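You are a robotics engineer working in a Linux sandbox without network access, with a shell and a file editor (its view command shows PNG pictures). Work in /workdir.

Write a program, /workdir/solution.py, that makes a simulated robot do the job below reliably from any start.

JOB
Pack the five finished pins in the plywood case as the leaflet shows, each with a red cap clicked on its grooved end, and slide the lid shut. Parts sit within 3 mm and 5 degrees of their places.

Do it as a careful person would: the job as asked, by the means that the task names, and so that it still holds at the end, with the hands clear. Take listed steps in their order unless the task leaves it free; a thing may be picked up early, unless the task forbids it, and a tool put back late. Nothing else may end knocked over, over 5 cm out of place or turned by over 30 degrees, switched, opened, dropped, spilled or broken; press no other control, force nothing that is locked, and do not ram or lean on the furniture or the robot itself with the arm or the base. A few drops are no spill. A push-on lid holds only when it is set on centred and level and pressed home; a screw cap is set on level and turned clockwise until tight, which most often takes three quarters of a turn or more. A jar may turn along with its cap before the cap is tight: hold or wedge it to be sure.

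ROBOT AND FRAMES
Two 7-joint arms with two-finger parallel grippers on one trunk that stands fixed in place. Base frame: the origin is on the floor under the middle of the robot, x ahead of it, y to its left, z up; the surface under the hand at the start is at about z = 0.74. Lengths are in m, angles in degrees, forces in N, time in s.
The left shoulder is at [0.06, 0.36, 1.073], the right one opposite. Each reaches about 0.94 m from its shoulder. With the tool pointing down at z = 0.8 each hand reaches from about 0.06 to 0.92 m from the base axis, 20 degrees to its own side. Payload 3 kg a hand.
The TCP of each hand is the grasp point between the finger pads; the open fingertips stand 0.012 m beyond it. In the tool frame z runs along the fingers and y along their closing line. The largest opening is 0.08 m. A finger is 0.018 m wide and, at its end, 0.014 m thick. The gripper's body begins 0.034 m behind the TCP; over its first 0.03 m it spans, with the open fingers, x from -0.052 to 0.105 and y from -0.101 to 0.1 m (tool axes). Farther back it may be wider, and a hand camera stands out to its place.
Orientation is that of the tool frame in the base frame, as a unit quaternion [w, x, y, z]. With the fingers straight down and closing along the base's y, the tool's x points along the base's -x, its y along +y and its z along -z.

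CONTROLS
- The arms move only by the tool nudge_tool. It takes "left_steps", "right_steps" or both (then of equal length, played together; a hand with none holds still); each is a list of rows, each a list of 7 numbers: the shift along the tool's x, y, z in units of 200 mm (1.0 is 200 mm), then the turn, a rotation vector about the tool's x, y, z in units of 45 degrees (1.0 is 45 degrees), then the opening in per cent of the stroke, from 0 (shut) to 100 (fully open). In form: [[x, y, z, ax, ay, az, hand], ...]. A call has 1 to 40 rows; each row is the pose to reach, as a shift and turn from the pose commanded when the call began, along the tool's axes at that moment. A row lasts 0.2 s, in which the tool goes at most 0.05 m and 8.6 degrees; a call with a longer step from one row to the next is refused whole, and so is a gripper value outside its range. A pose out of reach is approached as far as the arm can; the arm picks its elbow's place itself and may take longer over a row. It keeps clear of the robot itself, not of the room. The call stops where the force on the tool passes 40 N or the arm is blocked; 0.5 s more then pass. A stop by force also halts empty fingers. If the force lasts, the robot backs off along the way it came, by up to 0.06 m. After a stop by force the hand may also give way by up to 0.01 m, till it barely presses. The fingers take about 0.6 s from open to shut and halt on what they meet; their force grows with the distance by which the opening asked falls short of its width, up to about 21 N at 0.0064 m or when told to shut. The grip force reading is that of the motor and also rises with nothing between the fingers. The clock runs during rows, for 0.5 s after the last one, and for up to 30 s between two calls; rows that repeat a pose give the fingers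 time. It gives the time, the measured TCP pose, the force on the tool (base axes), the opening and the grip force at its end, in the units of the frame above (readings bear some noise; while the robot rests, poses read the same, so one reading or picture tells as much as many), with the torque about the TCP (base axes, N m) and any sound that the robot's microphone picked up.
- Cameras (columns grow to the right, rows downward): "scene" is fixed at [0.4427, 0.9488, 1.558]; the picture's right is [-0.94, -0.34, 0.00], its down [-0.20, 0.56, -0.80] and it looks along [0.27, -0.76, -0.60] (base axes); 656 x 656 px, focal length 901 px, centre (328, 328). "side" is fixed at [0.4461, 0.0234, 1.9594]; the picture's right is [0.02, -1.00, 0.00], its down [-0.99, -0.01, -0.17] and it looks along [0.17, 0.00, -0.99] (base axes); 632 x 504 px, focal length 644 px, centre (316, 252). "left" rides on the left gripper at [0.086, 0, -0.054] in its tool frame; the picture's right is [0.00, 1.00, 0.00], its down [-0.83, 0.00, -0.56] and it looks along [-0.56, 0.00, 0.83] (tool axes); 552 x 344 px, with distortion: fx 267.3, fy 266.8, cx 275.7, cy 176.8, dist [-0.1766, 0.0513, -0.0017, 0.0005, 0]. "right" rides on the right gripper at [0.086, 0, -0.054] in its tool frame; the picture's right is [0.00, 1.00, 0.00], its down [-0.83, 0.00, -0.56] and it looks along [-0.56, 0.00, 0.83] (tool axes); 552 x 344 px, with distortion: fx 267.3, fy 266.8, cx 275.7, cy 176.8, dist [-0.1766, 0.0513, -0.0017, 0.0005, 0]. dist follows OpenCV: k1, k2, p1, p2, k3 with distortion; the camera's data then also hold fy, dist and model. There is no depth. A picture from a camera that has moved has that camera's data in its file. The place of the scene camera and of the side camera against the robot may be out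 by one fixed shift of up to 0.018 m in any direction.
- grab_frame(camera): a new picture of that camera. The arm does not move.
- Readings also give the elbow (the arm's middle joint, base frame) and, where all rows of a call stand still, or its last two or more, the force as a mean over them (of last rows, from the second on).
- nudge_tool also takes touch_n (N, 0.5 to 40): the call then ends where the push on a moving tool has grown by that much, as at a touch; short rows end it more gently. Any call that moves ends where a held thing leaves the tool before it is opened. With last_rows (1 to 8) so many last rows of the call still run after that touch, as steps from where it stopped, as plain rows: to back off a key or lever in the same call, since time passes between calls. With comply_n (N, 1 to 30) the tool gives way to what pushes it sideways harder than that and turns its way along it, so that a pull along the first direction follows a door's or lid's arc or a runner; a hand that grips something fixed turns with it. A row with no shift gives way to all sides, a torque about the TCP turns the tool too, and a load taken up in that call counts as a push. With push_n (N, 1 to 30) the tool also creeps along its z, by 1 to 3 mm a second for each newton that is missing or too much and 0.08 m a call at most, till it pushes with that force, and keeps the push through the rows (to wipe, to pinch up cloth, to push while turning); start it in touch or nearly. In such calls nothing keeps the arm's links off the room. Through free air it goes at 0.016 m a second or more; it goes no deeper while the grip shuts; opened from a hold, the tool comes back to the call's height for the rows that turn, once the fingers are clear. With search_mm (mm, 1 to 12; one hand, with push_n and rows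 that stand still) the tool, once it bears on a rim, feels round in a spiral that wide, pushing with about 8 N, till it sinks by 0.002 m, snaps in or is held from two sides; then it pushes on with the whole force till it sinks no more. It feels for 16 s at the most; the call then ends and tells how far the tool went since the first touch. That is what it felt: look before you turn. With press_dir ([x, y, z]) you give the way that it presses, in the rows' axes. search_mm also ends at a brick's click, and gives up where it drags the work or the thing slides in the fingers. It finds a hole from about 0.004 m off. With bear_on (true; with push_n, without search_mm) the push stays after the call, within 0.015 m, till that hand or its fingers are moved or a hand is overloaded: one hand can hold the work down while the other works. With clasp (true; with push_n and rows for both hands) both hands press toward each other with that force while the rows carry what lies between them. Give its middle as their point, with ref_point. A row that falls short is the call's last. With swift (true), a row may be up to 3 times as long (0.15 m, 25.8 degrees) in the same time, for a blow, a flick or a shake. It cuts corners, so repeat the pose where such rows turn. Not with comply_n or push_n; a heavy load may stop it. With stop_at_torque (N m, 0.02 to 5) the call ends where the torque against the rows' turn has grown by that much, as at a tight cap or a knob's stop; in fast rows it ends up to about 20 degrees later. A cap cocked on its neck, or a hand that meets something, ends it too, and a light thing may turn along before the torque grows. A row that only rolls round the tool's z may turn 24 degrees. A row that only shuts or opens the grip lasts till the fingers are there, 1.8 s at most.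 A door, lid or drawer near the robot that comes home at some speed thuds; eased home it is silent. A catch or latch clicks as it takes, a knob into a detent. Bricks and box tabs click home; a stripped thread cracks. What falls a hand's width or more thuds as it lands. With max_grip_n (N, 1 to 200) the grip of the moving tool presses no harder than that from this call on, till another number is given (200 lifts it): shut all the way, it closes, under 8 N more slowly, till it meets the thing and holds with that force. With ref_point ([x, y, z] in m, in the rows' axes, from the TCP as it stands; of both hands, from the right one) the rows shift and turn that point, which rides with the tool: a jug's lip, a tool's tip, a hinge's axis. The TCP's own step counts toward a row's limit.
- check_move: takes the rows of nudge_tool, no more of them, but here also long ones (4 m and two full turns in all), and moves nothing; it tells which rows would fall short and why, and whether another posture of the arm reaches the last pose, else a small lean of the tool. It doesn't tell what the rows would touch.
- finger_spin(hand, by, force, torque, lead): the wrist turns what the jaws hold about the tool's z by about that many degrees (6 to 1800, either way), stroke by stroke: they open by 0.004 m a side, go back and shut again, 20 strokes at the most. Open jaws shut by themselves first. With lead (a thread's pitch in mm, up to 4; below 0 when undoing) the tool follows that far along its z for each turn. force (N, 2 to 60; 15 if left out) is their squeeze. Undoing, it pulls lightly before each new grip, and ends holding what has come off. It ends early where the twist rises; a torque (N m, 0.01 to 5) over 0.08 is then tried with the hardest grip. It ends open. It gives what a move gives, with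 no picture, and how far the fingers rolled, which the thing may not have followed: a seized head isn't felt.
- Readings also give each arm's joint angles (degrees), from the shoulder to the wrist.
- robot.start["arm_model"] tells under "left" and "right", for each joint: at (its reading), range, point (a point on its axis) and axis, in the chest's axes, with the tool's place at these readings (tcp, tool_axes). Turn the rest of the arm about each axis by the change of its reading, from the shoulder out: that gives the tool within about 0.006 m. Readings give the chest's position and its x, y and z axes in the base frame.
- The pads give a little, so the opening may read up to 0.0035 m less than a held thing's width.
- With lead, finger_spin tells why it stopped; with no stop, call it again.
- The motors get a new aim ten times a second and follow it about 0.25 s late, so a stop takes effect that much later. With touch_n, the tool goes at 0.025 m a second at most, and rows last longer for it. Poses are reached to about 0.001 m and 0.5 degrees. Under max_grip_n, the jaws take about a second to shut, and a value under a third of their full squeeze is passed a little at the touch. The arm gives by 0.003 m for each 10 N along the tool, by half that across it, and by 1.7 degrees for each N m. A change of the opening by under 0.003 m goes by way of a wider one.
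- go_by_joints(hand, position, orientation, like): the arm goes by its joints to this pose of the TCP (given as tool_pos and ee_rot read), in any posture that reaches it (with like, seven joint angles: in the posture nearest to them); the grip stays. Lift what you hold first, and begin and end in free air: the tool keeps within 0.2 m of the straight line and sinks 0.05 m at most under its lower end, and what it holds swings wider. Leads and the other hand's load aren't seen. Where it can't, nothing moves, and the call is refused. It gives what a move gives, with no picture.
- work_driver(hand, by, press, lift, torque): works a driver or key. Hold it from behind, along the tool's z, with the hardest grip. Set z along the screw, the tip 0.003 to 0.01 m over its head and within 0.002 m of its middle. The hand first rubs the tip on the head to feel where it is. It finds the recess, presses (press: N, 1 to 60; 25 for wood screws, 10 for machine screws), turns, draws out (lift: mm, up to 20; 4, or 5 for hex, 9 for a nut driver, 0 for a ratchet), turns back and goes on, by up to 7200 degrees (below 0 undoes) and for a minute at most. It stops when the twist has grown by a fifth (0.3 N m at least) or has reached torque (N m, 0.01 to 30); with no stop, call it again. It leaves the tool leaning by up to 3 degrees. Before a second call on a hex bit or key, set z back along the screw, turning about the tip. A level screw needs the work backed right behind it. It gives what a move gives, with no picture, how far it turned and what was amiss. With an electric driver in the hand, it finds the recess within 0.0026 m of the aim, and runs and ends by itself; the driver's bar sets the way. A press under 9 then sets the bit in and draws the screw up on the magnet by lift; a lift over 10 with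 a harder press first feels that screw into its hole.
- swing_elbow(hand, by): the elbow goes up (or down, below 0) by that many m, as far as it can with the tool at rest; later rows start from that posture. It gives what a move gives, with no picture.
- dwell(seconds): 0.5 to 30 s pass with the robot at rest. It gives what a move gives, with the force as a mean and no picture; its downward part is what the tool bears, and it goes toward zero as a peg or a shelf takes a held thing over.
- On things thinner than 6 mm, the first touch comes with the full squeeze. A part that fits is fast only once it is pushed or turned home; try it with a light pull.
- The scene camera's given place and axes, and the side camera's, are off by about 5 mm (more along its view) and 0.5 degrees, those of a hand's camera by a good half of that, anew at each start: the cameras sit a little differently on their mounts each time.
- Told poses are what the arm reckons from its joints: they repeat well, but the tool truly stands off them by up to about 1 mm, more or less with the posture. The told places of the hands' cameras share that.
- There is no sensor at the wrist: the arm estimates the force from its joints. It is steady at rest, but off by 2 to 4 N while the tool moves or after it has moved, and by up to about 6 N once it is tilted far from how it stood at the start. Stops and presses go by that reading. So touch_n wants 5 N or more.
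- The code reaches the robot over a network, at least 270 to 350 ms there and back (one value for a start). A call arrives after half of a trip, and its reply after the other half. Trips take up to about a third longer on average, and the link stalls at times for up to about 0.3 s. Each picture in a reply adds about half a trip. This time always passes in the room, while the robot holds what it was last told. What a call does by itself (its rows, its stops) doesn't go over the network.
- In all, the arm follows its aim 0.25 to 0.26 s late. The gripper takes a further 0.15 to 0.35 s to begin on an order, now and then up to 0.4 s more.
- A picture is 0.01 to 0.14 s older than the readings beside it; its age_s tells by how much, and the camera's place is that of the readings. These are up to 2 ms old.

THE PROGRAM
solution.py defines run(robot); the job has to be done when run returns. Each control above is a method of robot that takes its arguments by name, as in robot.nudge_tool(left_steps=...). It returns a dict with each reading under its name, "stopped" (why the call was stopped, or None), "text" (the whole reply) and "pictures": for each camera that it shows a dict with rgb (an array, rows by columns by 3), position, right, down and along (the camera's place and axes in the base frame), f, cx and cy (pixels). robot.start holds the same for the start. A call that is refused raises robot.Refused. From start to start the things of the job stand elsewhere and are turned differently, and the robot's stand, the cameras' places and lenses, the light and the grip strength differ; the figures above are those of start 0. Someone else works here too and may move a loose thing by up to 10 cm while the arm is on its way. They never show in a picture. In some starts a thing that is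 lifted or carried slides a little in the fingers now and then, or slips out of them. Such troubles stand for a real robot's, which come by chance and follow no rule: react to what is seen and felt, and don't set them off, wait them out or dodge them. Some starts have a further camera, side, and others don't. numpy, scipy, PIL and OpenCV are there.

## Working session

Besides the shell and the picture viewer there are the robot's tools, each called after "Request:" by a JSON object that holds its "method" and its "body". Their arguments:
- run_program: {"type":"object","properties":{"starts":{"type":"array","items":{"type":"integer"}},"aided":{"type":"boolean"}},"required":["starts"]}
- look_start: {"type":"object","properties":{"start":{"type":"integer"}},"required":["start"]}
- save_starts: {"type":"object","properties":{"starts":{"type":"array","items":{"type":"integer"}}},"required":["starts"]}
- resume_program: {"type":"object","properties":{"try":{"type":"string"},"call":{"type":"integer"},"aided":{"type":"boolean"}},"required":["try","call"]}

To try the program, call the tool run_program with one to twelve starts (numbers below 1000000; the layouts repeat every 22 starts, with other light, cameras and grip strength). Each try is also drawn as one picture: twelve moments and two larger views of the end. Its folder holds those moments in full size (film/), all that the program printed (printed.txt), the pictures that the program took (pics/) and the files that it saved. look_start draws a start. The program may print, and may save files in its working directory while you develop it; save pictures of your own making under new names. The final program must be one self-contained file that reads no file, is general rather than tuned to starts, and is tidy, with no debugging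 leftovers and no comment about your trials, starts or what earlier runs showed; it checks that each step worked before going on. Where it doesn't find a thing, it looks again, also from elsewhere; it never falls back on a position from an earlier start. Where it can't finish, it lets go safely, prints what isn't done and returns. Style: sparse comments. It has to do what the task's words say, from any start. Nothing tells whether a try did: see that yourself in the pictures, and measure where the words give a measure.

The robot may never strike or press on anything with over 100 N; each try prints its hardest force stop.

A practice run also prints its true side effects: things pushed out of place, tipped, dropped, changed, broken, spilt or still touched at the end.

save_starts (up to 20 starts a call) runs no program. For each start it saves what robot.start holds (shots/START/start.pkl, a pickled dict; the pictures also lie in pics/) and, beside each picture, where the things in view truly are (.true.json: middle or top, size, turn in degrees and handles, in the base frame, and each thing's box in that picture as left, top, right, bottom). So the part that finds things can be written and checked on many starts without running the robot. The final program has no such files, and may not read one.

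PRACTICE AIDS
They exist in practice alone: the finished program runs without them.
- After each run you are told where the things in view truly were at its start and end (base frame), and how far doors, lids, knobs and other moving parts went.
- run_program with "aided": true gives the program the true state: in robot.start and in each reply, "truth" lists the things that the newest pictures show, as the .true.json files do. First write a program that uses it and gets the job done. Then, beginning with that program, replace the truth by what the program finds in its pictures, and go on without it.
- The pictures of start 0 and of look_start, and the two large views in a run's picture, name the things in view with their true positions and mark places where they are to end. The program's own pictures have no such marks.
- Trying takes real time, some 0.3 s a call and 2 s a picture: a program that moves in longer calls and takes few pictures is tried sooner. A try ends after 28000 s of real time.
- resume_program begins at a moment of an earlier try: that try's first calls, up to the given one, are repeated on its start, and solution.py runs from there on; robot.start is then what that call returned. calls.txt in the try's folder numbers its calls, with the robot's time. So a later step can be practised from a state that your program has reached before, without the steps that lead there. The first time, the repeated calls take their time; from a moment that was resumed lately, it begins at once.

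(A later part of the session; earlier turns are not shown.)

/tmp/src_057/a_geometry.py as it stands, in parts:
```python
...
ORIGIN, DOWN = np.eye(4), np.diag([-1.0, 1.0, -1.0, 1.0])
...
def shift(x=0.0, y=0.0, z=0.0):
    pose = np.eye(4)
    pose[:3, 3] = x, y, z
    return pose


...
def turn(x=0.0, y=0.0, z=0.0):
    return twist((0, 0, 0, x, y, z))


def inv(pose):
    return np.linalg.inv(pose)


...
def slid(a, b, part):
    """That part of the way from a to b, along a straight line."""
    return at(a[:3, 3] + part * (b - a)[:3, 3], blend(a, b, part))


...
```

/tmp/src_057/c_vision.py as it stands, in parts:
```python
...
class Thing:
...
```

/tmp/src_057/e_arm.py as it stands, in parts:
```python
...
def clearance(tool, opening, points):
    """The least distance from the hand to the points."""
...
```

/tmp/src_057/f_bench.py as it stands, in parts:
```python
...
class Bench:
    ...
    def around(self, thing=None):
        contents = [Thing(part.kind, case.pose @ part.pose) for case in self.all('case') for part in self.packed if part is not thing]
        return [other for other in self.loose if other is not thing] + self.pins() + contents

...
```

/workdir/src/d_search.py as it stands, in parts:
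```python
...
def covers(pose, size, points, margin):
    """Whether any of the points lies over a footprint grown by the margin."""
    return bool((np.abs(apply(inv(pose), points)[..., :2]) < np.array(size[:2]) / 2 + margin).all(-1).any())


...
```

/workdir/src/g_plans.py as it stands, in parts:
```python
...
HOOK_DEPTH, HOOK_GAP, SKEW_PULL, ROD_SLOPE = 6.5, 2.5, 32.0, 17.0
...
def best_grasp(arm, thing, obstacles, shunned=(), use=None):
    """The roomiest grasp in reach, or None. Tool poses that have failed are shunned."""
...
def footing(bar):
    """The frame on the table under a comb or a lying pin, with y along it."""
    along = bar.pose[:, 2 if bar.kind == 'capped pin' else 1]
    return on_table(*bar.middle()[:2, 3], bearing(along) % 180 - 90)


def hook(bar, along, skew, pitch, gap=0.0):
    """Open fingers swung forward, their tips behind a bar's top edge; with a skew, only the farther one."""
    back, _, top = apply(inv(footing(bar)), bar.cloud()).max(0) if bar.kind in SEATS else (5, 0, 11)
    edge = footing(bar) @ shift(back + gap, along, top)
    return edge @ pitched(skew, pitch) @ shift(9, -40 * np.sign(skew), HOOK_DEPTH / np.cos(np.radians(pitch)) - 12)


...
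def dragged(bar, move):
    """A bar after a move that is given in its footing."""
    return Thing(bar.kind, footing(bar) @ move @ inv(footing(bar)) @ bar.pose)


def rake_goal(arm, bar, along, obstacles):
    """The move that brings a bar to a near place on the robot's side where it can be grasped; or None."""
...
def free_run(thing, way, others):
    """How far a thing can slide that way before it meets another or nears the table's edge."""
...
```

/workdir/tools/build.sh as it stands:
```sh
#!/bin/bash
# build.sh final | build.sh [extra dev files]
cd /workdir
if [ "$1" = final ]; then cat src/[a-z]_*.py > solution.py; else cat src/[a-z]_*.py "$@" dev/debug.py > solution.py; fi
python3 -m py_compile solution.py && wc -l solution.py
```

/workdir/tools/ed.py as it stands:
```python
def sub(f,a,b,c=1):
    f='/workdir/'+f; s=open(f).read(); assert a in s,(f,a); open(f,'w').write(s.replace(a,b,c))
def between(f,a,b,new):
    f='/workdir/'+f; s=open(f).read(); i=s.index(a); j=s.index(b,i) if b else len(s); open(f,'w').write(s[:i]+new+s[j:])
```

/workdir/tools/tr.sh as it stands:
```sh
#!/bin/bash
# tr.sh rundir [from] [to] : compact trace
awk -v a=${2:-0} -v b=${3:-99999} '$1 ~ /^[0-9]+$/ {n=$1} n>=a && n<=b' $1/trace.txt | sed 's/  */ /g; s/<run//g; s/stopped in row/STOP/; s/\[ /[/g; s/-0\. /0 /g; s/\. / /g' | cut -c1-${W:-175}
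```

```bash
cd /workdir; ./py - <<'EOF'
from ed import *
between('src/g_plans.py','def rake_goal','def rake_plan','''def rake_goal(arm, bar, along, obstacles):
    """The move that brings a bar along a free way to a near place where it can be grasped; or None."""
    foot, best = footing(bar), (-np.inf, None)

    def hindered(move, margin):
        tool = hook(dragged(bar, move), along, 0, 30)
        return covers(foot @ move, (12, 169), obstacles, margin) or clearance(tool, 80, obstacles) < margin - 1

    for x, y, yaw in product(range(10, 161, 5), (0, -20, 20), (0, -8, 8, -16, 16)):
        cost, move = x / 15 + abs(y) / 20 + abs(yaw) / 10, inv(foot) @ shift(-x, y) @ foot @ turn(z=yaw)
        if max(abs(y), abs(yaw)) > x / 3 or 10 - cost < best[0] or hindered(move, 4):
            continue
        if any(hindered(slid(ORIGIN, move, gone / x), 0) for gone in range(15, x, 15)):
            continue
        there = dragged(bar, move)
        grasp = best_grasp(arm, Thing(bar.kind, shift(x=4) @ there.pose), obstacles)
        if grasp and grasp.merit - cost > best[0] and best_grasp(arm, there, obstacles):
            best = (grasp.merit - cost, move)
    return best[1]


''')
EOF
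sed -n '/^def rake_goal/,/^def rod_over/p' src/g_plans.py; cat tools/dev.py | head -40; nproc; (for r in "0 1 2 3 4 5" "6 7 8 9 10" "11 12 13 14 15 16" "17 18 19 20 21"; do ./py tools/plan_test.py $r > /tmp/pt_${r%% *}.txt 2>&1 & done; wait); cat /tmp/pt_0.txt /tmp/pt_6.txt /tmp/pt_11.txt /tmp/pt_17.txt > /tmp/plan_58.txt; diff <(sed 's/ [0-9]*s$//' /tmp/plan_new.txt) <(sed 's/ [0-9]*s$//' /tmp/plan_58.txt)
```

```text
def rake_goal(arm, bar, along, obstacles):
    """The move that brings a bar along a free way to a near place where it can be grasped; or None."""
    foot, best = footing(bar), (-np.inf, None)

    def hindered(move, margin):
        tool = hook(dragged(bar, move), along, 0, 30)
        return covers(foot @ move, (12, 169), obstacles, margin) or clearance(tool, 80, obstacles) < margin - 1

    for x, y, yaw in product(range(10, 161, 5), (0, -20, 20), (0, -8, 8, -16, 16)):
        cost, move = x / 15 + abs(y) / 20 + abs(yaw) / 10, inv(foot) @ shift(-x, y) @ foot @ turn(z=yaw)
        if max(abs(y), abs(yaw)) > x / 3 or 10 - cost < best[0] or hindered(move, 4):
            continue
        if any(hindered(slid(ORIGIN, move, gone / x), 0) for gone in range(15, x, 15)):
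            continue
        there = dragged(bar, move)
        grasp = best_grasp(arm, Thing(bar.kind, shift(x=4) @ there.pose), obstacles)
        if grasp and grasp.merit - cost > best[0] and best_grasp(arm, there, obstacles):
            best = (grasp.merit - cost, move)
    return best[1]


def rake_plan(arm, bar, bench):
    """The hook for a bar on the table and the move that the bar will make; or None."""
    hooked = bar.kind not in ('cap', 'lid') and bar.lowest() < TABLE + 3 and best_hook(arm, bar, bench.cloud())
    if not hooked:
        return None
    along, skew, _ = hooked
    share = SKEW_PULL / (1 + (along / 45) ** 2)
    move = shift(x=-share) @ turn(z=np.degrees(share * along / 45 ** 2)) if skew else rake_goal(arm, bar, along, bench.cloud(bar))
    return None if move is None else (*hooked, move)


def rod_over(arm, bar, skew, slope):
import sys,json,glob,pickle,os,time
sys.path.insert(0,'/workdir/tools')
_src=''.join(open(f).read() for f in sorted(glob.glob('/workdir/src/[a-z]_*.py')))
exec(compile(_src,'solution','exec'))
from montage import montage
np.set_printoptions(precision=2,suppress=True,linewidth=200)
NOM=np.eye(4); NOM[:3,3]=[86,0,-54]
def _nom():
    s=pickle.load(open('/workdir/shots/0/start.pkl','rb')); p=s['pictures']['right']
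    tool=tpose(s,'right'); return inv(tool)@Shot(p,tool,80,np.eye(4)).told
def tpose(r,h):
    q=r[h+'_ee_rot']; T=shift(*1000*np.array(r[h+'_tool_pos'])); T[:3,:3]=Rotation.from_quat([*q[1:],q[0]]).as_matrix(); return T
NOM=_nom()
def shot_file(f,opening=80,mount=np.eye(4)):
    p=json.load(open(f.replace('.png','.json'))); p['rgb']=cv2.imread(f)[:,:,::-1].copy()
    return Shot(p,Shot.told_pose(p)@inv(NOM),opening,mount)
def shot_log(e,mount=np.eye(4)):
    t,h,x=e; return Shot(x['pictures'][h],tpose(x['reading'],h),1000*x['reading'][h+'_width'],mount)
def draw(shot,things,k=3,box=None,gamma=0.7,others=()):
    im=cv2.resize((255*(shot.lens['rgb'][:,:,::-1]/255.)**gamma).astype(np.uint8),None,fx=k,fy=k,interpolation=cv2.INTER_CUBIC)
    allp=[]
    for t in things:
        _,px,n,_,_=shot.outline(SHAPES[t.kind],t.pose,others); allp.append(px)
        for q in px: cv2.circle(im,tuple(int(z) for z in ((q+0.5)*k-0.5).round()),1 if k>2 else 0,(255,255,0),-1)
        if len(px) and box is None: cv2.putText(im,'%s %.2f'%(t.kind[:5],t.score),tuple(int(z) for z in px.min(0)*k),0,0.45,(0,255,255),1)
    if box=='auto':
        a=np.concatenate(allp); box=[*np.maximum(a.min(0)-10,0).astype(int),*(a.max(0)+10).astype(int)]
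    return im if box is None else im[box[1]*k:box[3]*k,box[0]*k:box[2]*k]
def show(p): return np.r_[p[:3,3]-[0,0,TABLE],untwist(p)[3:]]
def tile(ims,out,cols):
    H=max(i.shape[0] for i in ims);W=max(i.shape[1] for i in ims)
    ims=[np.pad(i,((0,H-i.shape[0]),(0,W-i.shape[1]),(0,0))) for i in ims]
    while len(ims)%cols: ims.append(np.zeros_like(ims[0]))
    cv2.imwrite(out,np.vstack([np.hstack(ims[i:i+cols]) for i in range(0,len(ims),cols)]))
def run_shots(d):
    L=pickle.load(open(d+'/log.pkl','rb')); fs=[f for f in sorted(glob.glob(d+'/pics/*.png'),key=lambda f:int(os.path.basename(f).split('_')[0])) if not os.path.basename(f).startswith('000')]
    fs=fs[len(fs)-len(L):] if len(fs)>=len(L) else fs
    out=[]
    for e,f in zip(L,fs):
        e=dict(e); e['file']=f; out.append(e)
2
15c15
< 14 [781 -22 -28]->[700   0 -24] ['cap'] 10>51  r10/l0/16 [12 -36 42 s704 i-33 d30] [0 0 42 s691 i20 d70] r10/l0/16 | l10 l10 l10 l10 l9 | l4/l8/16 [0 20 42 s691 i-19 d32] [0 0 30 s683 i2 d55] l10/l0/16 lid 10
---
> 14 [781 -22 -28]->[700   0 -24] ['cap'] 10>55  r10/l0/16 [12 -36 42 s704 i-33 d30] [0 0 42 s691 i20 d70] r10/l0/16 | l10 l10 l10 l10 l9 | l4/l8/16 [0 20 42 s691 i-19 d32] [0 0 30 s683 i2 d55] l10/l0/16 lid 10
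```

```bash
cd /workdir; cat tools/snap.py | cut -c1-220; ./py tools/snap.py 058_start270 358 | tail -5; tools/build.sh dev/x_resume.py; sed -n 355,360p runs/058_start270/calls.txt | cut -c1-150
```

```text
# snap.py RUN n -> dev/x_resume.py
import pickle,sys
S=pickle.load(open('/workdir/runs/%s/snap.pkl'%sys.argv[1],'rb'))
if len(sys.argv)<3: print([(n,len(s['packed'])) for n,s in S.items()])
else: open('/workdir/dev/x_resume.py','w').write('\nRESUME = %r\n'%pickle.dumps(S[int(sys.argv[2])]))
2154 solution.py
355 810.1 s grab_frame
356 814.1 s nudge_tool
357 814.4 s grab_frame
358 823.9 s nudge_tool
359 824.2 s grab_frame
360 824.7 s grab_frame
```

Request:
{"method": "resume_program", "body": {"try": "058_start270", "call": 357}}

```text
start 270: the program ran to its end; ended at 1026 s after 94 calls; force stops 0; side effects: none; picture: runs/059_start270/film.png
truly, at the start (base frame, m): plywood case middle [0.798, -0.045, 0.769], turned -89.0 degrees; beech comb middle [0.904, -0.251, 0.75], turned -106.0 degrees; black comb middle [0.849, 0.226, 0.748], turned -93.0 degrees; beech comb middle [0.795, -0.291, 0.75], turned -88.0 degrees; black comb middle [0.919, 0.233, 0.748], turned -67.0 degrees; finished steel pin middle [0.757, 0.337, 0.823], turned -84.0 degrees; finished steel pin middle [0.761, 0.292, 0.823], turned -84.0 degrees; finished steel pin middle [0.766, 0.247, 0.823], turned -84.0 degrees; finished steel pin middle [0.771, 0.202, 0.823], turned -84.0 degrees; finished steel pin middle [0.776, 0.158, 0.823], turned -84.0 degrees; sliding plywood lid middle [0.646, -0.347, 0.752], turned -75.0 degrees; red end cap middle [0.557, 0.307, 0.749], turned -97.0 degrees; red end cap middle [0.685, 0.166, 0.749], turned -61.0 degrees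; red end cap middle [0.585, 0.128, 0.749], turned -121.0 degrees; red end cap middle [0.588, 0.208, 0.749], turned -61.0 degrees; red end cap middle [0.592, 0.17, 0.749], turned -59.0 degrees
truly, at the end (base frame, m): plywood case middle [0.797, -0.043, 0.769], turned -89.0 degrees; beech comb middle [0.759, -0.044, 0.756], turned -89.0 degrees; black comb middle [0.836, -0.043, 0.775], turned 91.0 degrees; beech comb middle [0.835, -0.043, 0.756], turned -89.0 degrees; black comb middle [0.759, -0.044, 0.775], turned -89.0 degrees; finished steel pin middle [0.795, 0.021, 0.766], turned -89.0 degrees; finished steel pin middle [0.797, -0.107, 0.766], turned -89.0 degrees; finished steel pin middle [0.796, -0.011, 0.766], turned -89.0 degrees; finished steel pin middle [0.797, -0.075, 0.766], turned -89.0 degrees; finished steel pin middle [0.798, -0.043, 0.766], turned -89.0 degrees; sliding plywood lid middle [0.793, -0.043, 0.798], turned -89.0 degrees; red end cap middle [0.864, 0.022, 0.766], turned -89.0 degrees; red end cap middle [0.866, -0.106, 0.766], turned -89.0 degrees; red end cap middle [0.867, -0.042, 0.766], turned -89.0 degrees; red end cap middle [0.865, -0.01, 0.766], turned 91.0 degrees; red end cap middle [0.866, -0.074, 0.766], turned -89.0 degrees
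```

```bash
cd /workdir; W=150 tools/tr.sh runs/058_start270 376 420 | grep -v "LOOK" | head -70; echo ......; W=150 tools/tr.sh runs/059_start270 358 385 | grep -v LOOK | head -50
```

```text
377 865.4 l travel<go<look_round [746 256.4 259.8] yaw -150.2 [-0.1 0.2] w 79.8 F [-0.4 -2.3 0.1] q -3 30 15 87 -8 64 -137 
 fit confirm<look_round<hunt block [765.3 246.3 0 0 0 6.3] d [0 -0.1 0 0 0 0 ] 0.03 
 fit find<confirm<look_round block [651.9 235.1 0 0 0 -1 ] d [-1.4 0.6 0 0 0 -1 ] 0.97 
 fit confirm<look_round<hunt black comb [638.3 238.4 0 0 0 -28.5] d [3.3 1.5 0 0 0 1.6] 0.48 
 fit find<confirm<look_round black comb [609.2 237.8 0 0 0 -2.6] d [0.6 -0.2 0 0 0 0.4] 0.88 
 STRAY black comb [696.2 226.9 770 ] found 4s
 fit hunt<account black comb [704.3 227 6.3 -0.8 -91.2 -0.8] d [0 0 0 0 0 0.] 0.77 
379 875.8 l travel<go<look_round [666.7 227.4 134.2] yaw 0.1 [0.1 -0.2] w 79.8 F [0.6 -0.6 0 ] q 21 28 -9 112 6 41 8 
381 880.2 l travel<go<look_round [688.3 255.5 135.3] yaw -74.9 [0.3 0.2] w 79.8 F [1.1 -2.1 -0.6] q 7 30 2 107 -2 43 -64 
383 884.6 l travel<go<look_round [721.7 242.2 134.5] yaw -150.1 [-0.1 0 ] w 79.8 F [0.3 -3.2 -0.2] q -4 36 17 98 -13 48 -132 
 fit confirm<look_round<hunt block [652 235.6 0 0 0 -1 ] d [0.1 0.5 0 0 0 0 ] 0.95 
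 fit confirm<look_round<hunt black comb [609.6 238 0 0 0 -2.6] d [0.3 0.3 0 0 0 -0.1] 0.81 
 fit offset<sits<claim black comb [727 -46.5 29.8 -0.3 0 0 ] d [0 0 2.8 -0.3 0 0 ] 0.18 
 STRAY black comb [695.8 227.1 770 ] found 4s
 fit hunt<account black comb [704.1 227.2 6.8 -0.7 -91.4 -0.7] d [0 0 0 0 0 0.] 0.83 
 SNAP 384 black comb 7
 SNAP 384 tackle black comb
385 892.6 l travel<go<rake [665 228.3 85.7] yaw -181.1 [-0.2 -30 ] w 79.8 F [2.1 -3.3 0.6] q 26 34 -22 122 -57 -8 -111 
 fit confirm<rake<tackle black comb [704.5 227 6.8 -0.4 -91.4 -0.5] d [0 -0.2 -0.4 0.3 0 0 ] 0.89 
388 896.1 l rake<tackle<fetch [713.4 226.9 43.5] yaw -180.5 [-0.2 -30.3] w 79.8 F [0.7 -0.9 -0.4] q 19 44 -15 110 -55 -6 -114 
389 897.9 l rake<tackle<fetch [712.7 227.1 21.6] yaw -180.5 [-0.4 -30.3] w 79.8 F [0.9 -2.5 -0.3] q 22 48 -18 109 -54 -9 -112 
390 904.9 l rake<tackle<fetch [565.2 227.3 21.8] yaw -180.8 [-0.4 -29.7] w 79.8 F [0.5 -3.1 0.9] q 57 48 -47 138 -39 -31 -111 thud, thud 
391 907.5 l rake<tackle<fetch [519.8 227.6 91.6] yaw -180.8 [-0.4 -29.7] w 79.8 F [0.2 -1.5 -1 ] q 70 33 -59 151 -42 -26 -114 
 fit confirm<rake<tackle black comb [559.8 226.6 6.8 -0.5 -91.4 -0.6] d [0 -0.4 -0.3 -0.1 0 0 ] 0.80 
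 SNAP 392 tackle black comb
393 911.6 l rise<park<go [519.8 226.6 289.7] yaw -180.8 [-0.3 -29.7] w 36.6 F [-0.3 -2.6 -0.2] q 164 21 -144 155 9 14 -168 
394 915.7 l swing<park<go [509.2 353.4 300.2] yaw -90.3 [2.8 0.6] w 36.6 F [-0.4 -0.5 0.6] q 67 -30 -61 137 -33 64 -64 
395 918.8 l swing<park<go [499.2 480 310.3] yaw 0.0 [0 0.1] w 36.6 F [-0.2 0.4 0.8] q -6 -14 -9 138 -3 57 -13 
396 923.2 l travel<go<grasp [550.7 274.5 64.8] yaw -90.6 [-0.2 -1.6] w 36.6 F [0.4 -2.7 0.7] q 7 21 2 138 -3 19 -79 
 fit confirm<grasp<take black comb [560.6 226.5 6.8 -0.6 -91.4 -0.6] d [0 -0.1 -0.8 -0.1 0 0 ] 0.84 
398 925.5 l grasp<take<tackle [551.9 274.9 42 ] yaw -90.6 [0.3 -1.3] w 36.6 F [2.1 -2.1 0.5] q 8 25 2 137 -4 17 -78 
399 927.5 l grasp<take<tackle [553.4 275.2 14.6] yaw -91.1 [-0.2 -1.6] w 36.6 F [0.5 -0.4 0.6] q 7 29 2 135 -4 14 -78 
400 929.0 l set_jaws<close_on<grasp [553.4 275.2 14.6] yaw -91.1 [-0.2 -1.6] w 16.0 F [0.7 -0.1 0.2] q 7 29 2 135 -4 14 -78 
401 930.6 l lift<take<tackle [553.1 275.7 54.6] yaw -91.1 [0 -1.6] w 16.0 F [0 -1.6 -0.8] q 6 23 3 137 -4 18 -78 
402 935.8 l travel<go<hand_over [532.9 -1 201.7] yaw 0.1 [-45 0.2] w 16.0 F [1.2 -0.2 1.4] q 15 15 18 126 70 35 -28 
403 941.4 r travel<hand_over<fetch [610.1 -113.6 284.2] yaw 154.0 [38.5 -1.2] w 36.0 F [-3.3 0.9 -1.3] q 26 9 -10 120 52 51 -171 
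404 943.6 r travel<hand_over<fetch [627.8 -52.6 241.7] yaw 179.9 [44.8 0.1] w 36.0 F [-2 1.1 -1.4] q 25 19 -5 113 63 50 -202 
 fit hand_over<fetch<pack_comb black comb [581 -1 189.5 35.1 -34.8 84.7] d [-0.4 -0.1 0.1 -0.1 0.3 -0.2] 0.81 
406 945.5 r hand_over<fetch<pack_comb [628.4 -33.1 222.9] yaw 179.9 [44.8 0.1] w 36.0 F [-2.2 0.4 -1.2] q 28 22 -6 112 65 48 -203 
407 947.5 r hand_over<fetch<pack_comb [628.5 -13.7 204 ] yaw 179.9 [44.8 0.1] w 36.0 F [-2.1 0.4 -0.8] q 29 24 -4 110 67 46 -204 
408 948.9 r set_jaws<close_on<hand_over [628.4 -13.5 203.8] yaw 179.9 [44.8 0 ] w 11.0 F [-2.3 -0.2 -0.9] q 29 24 -4 110 67 46 -204 
409 950.3 l set_jaws<let_go<hand_over [533.5 -0.8 202 ] yaw 0.1 [-45 0.2] w 40.0 F [1.2 -0.6 -0.8] q 15 15 18 126 70 35 -27 
410 952.3 l let_go<hand_over<fetch [533.7 42.2 244.8] yaw 0.1 [-45 0.2] w 40.0 F [0.2 -0.6 -1.3] q 12 6 15 130 66 42 -24 
411 956.1 l travel<park<hand_over [498.3 479.3 309.6] yaw 0.5 [-0.2 0.1] w 40.0 F [-0.2 -0.9 0.4] q -13 -14 -2 138 0 57 -14 
412 960.7 r travel<go<put_down [560.8 87.7 39 ] yaw 89.6 [0.2 -0.2] w 11.0 F [-2.5 2.8 1 ] q 67 50 -29 96 33 43 -67 
413 962.7 r put_down<fetch<pack_comb [560.3 87.1 19.8] yaw 90.1 [-0.2 0.3] w 11.0 F [-2.1 4.4 1.1] q 66 52 -28 94 33 42 -68 
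414 964.1 r set_jaws<let_go<put_down [560.1 87.2 18.6] yaw 90.1 [-0.2 0.2] w 21.0 F [-2.1 3.5 -0.3] q 66 52 -28 94 33 42 -68 
415 966.0 r let_go<put_down<fetch [560.2 87 58.8] yaw 90.2 [-0.1 0.1] w 21.0 F [-1.6 1.7 -1.2] q 67 48 -29 96 31 44 -66 
416 968.6 r rise<park<go [560.3 86.7 289.8] yaw 90.2 [-0.1 0.1] w 21.0 F [-1 1.9 -0.6] q 73 28 -38 92 19 66 -59 
417 971.0 r swing<park<go [530.5 -197.2 300 ] yaw 42.8 [4.3 4 ] w 21.0 F [-1.7 2.6 -0.5] q 32 -5 -14 129 5 59 -28 
418 973.3 r swing<park<go [499.3 -480.8 310.2] yaw 0.0 [0.1 -0.3] w 21.0 F [-0.7 2.3 -0.4] q -6 -15 -9 138 -2 56 -14 
419 977.7 l travel<go<grasp [559 151.6 67.8] yaw -90.5 [0.2 -0.2] w 32.0 F [-0.2 -0.9 0.5] q 10 26 12 128 -12 26 -59 
 fit confirm<grasp<take black comb [559.6 132.4 0 0 0 0.3] d [-0.4 -2.6 0 0 0 0.3] 0.91 
......
361 820.8 l travel<go<grasp [839.4 285.2 107.9] yaw 9.8 [-18.7 -2.5] w 26.6 F [0.8 -1.4 1.8] q 1 58 2 62 20 58 1 
362 824.8 l travel<go<grasp [841.7 295.7 61.5] yaw 103.5 [-29.7 -4.4] w 26.6 F [1.2 -1 0.7] q 2 64 -4 60 40 58 81 
 fit confirm<grasp<take black comb [861.3 251.1 6.8 12.2 -90.2 11.9] d [0 0 -2.4 0 0 0 ] 0.80 
364 827.2 l grasp<take<tackle [845 285.6 42.1] yaw 104.1 [-29.6 -4.8] w 26.6 F [0.9 0.2 0.7] q 2 67 -4 57 40 57 82 
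365 829.3 l grasp<take<tackle [847.5 271.3 17.8] yaw 104.2 [-29.5 -4.2] w 26.6 F [1.8 0.2 1.5] q 3 72 -3 52 40 57 84 
366 830.7 l set_jaws<close_on<grasp [847.6 271.4 18.2] yaw 104.2 [-29.4 -4.2] w 16.0 F [1.4 -0.3 1.4] q 3 72 -3 52 40 57 84 
367 832.3 l lift<take<tackle [847.3 271.4 58 ] yaw 104.2 [-29.4 -4.2] w 16.0 F [0.7 -0.7 -0.6] q 3 66 -4 56 39 58 84 
368 835.0 l travel<go<put_down [823.9 397.2 36.9] yaw 105.0 [-29.1 -7.8] w 15.8 F [0.5 -1.2 -0.4] q -4 63 -6 66 44 56 71 
369 837.0 l put_down<fetch<pack_comb [824.9 398 18.5] yaw 105.0 [-29.6 -7.9] w 15.8 F [-0.2 -1.9 4.8] q -5 65 -5 64 44 55 71 
370 838.4 l set_jaws<let_go<put_down [824.1 397.1 16.6] yaw 105.0 [-29.1 -7.6] w 25.9 F [0.4 -1.7 1.4] q -5 66 -5 64 44 55 71 
371 840.2 l let_go<put_down<fetch [819.5 417.3 51.1] yaw 105.0 [-29.1 -7.6] w 25.9 F [0.7 -1.9 0 ] q -6 61 -6 67 43 57 70 
 SNAP 371 tackle black comb
372 845.8 l travel<go<grasp [817.6 420.7 91.7] yaw -48.6 [-4.7 0.2] w 37.0 F [-0.7 -0.3 -1.6] q -8 56 4 67 1 57 -55 
373 848.0 l travel<go<grasp [817.3 420.5 64.2] yaw -74.9 [0.2 -0.1] w 37.0 F [1.1 -2.9 0.8] q -7 58 4 67 -5 54 -77 
 fit confirm<grasp<take black comb [839.1 376.3 6 11.6 -89.5 11.6] d [0 -1 -0.6 -0.2 0 0 ] 0.93 
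375 850.4 l grasp<take<tackle [819.3 421.1 41.4] yaw -75.5 [-0.3 -0.2] w 37.0 F [1.1 -1 1 ] q -8 61 5 66 -5 53 -78 
376 852.4 l grasp<take<tackle [818.7 421.1 15 ] yaw -74.8 [0.1 0.2] w 37.0 F [1.3 -0.7 0.8] q -7 65 4 63 -5 52 -77 
377 853.8 l set_jaws<close_on<grasp [818.6 421 14.8] yaw -74.9 [0.1 0.2] w 16.0 F [1.4 -0.7 0.6] q -7 65 4 63 -5 52 -77 
378 855.6 l lift<take<tackle [818.1 420.8 54.5] yaw -74.9 [0.1 0.2] w 16.0 F [0.6 -0.1 -1 ] q -8 60 4 66 -5 54 -77 
379 860.8 l travel<go<hand_over [532 -0.6 201.2] yaw -0.4 [-45 0.] w 16.0 F [2.2 -1.7 0.8] q 5 16 28 127 68 33 -27 
380 866.5 r travel<hand_over<fetch [609.4 -113.3 283.8] yaw 153.8 [38.2 -1.2] w 36.0 F [-1.6 1.2 -0.6] q 27 9 -10 120 51 51 -171 
381 868.7 r travel<hand_over<fetch [628 -52.2 242.8] yaw 180.0 [45.2 0 ] w 36.0 F [-2.1 -0.4 -0.1] q 27 19 -7 113 64 50 -203 
 fit hand_over<fetch<pack_comb black comb [580 -0.7 189.2 35 -35.4 84.8] d [-0.5 0 -0.2 0.1 -0.1 0.1] 0.80 
383 870.6 r hand_over<fetch<pack_comb [629 -32.8 223 ] yaw 180.0 [45.2 0 ] w 36.0 F [-2.1 0.7 -0.9] q 28 22 -6 112 66 48 -204 
384 872.6 r hand_over<fetch<pack_comb [627.8 -12.9 203.1] yaw 180.0 [45.2 0 ] w 36.0 F [-2.3 0.6 -0.1] q 28 25 -4 110 67 46 -205 
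385 874.0 r set_jaws<close_on<hand_over [628.3 -14 202.7] yaw 180.5 [45.2 0.4] w 11.0 F [-1.8 -0.5 0.2] q 28 25 -4 110 67 47 -205 
```

```bash
cd /workdir; ./py - <<'EOF'
from ed import *
sub('src/g_plans.py','''    along, skew, _ = hooked
    share = SKEW_PULL''','''    along, skew, _ = hooked
    if skew and free_run(bar, -footing(bar)[:3, 0], bench.around(bar)) < SKEW_PULL:
        return None
    share = SKEW_PULL''')
EOF
(for r in "0 1 2 3 4 5 6 7 8 9 10" "11 12 13 14 15 16 17 18 19 20 21"; do ./py tools/plan_test.py $r > /tmp/pt_${r%% *}.txt 2>&1 & done; wait); cat /tmp/pt_0.txt /tmp/pt_11.txt > /tmp/plan_59.txt; diff <(sed 's/ [0-9]*s$//' /tmp/plan_58.txt) <(sed 's/ [0-9]*s$//' /tmp/plan_59.txt); grep -n "def over_the_table" -A6 src/*.py; cat tools/moved.py | cut -c1-200
```

```text
src/d_stray.py:85:def over_the_table(points, margin=0.0):
src/d_stray.py-86-    return (np.abs(points[..., 0] - 735) < 230 + margin) & (np.abs(points[..., 1]) < 570 + margin)
src/d_stray.py-87-
src/d_stray.py-88-
src/d_stray.py-89-def possible(thing, known):
src/d_stray.py-90-    """Whether a part could lie there: on or over the table, and not inside another thing."""
src/d_stray.py-91-    core = apply(thing.pose, STRAYS[thing.kind].core)
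# far combs shifted by 50..100 mm: which can still be got?
from cover import *
def case(seed):
    rng=np.random.default_rng(seed); n=seed%22; kind=('beech comb','black comb')[seed//22%2]
    job=Job(R()); b=job.bench; b.loose=true_things(n); c=b.one('case')
    goal,blockers=work_place(b,job.tools); c.pose=goal
    b.loose=[t for t in b.loose if t not in blockers or t.kind!='cap']
    b.leaflet=pickle.load(open('/tmp/leaf_%d.pkl'%n,'rb'))
    k=1 if kind=='beech comb' else 8
    b.packed=SEATING[:k]; b.drawn=0 if k==1 else 5
    near,far=sorted(b.all(kind),key=lambda t:t.pose[0,3]); b.loose.remove(near)
    if k==8: b.loose=[t for t in b.loose if t.kind not in('cap','beech comb')]
    for _ in range(200):
        a=rng.uniform(0,360); p=shift(*rng.uniform(50,100)*turn(z=a)[:3,0])@far.pose
        if not covers(p,(12,169),b.cloud(far),8): break
    far.pose=p
    arm=job.arm_for(kind); steps=[]
    for _ in range(6):
        g=job.choose_grasp([far])
        if g and g.hold.cost<=AWKWARD: return kind,p,'ok',steps
        plan=rake_plan(arm,far,b)
        if not plan: return kind,p,'awk' if g else 'drag' if drag_plan(list(job.sides),far,b) else 'FAIL',steps
        steps.append(plan[:3]); far.pose=dragged(far,plan[3]).pose
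    return kind,p,'LOOP',steps
if __name__=='__main__':
    from multiprocessing import Pool
    with Pool(2) as P: Rs=P.map(case,range(int(sys.argv[1])),1)
    print(Counter((r[0],r[2]) for r in Rs))
    for kind,p,res,steps in sorted(Rs,key=lambda r:r[1][0,3]):
        if p[0,3]>925 or res!='ok': print(kind[:5],show(p)[[0,1,5]].round(),'near end %.0f'%min(np.hypot(*(apply(p,(0,s,0))[:2]-[60,360*np.sign(p[1,3])])) for s in(-84,84)),res,steps)
```

```bash
cd /workdir; rm -rf /tmp/src_060; cp -r src /tmp/src_060; tools/build.sh
```

```text
2154 solution.py
```

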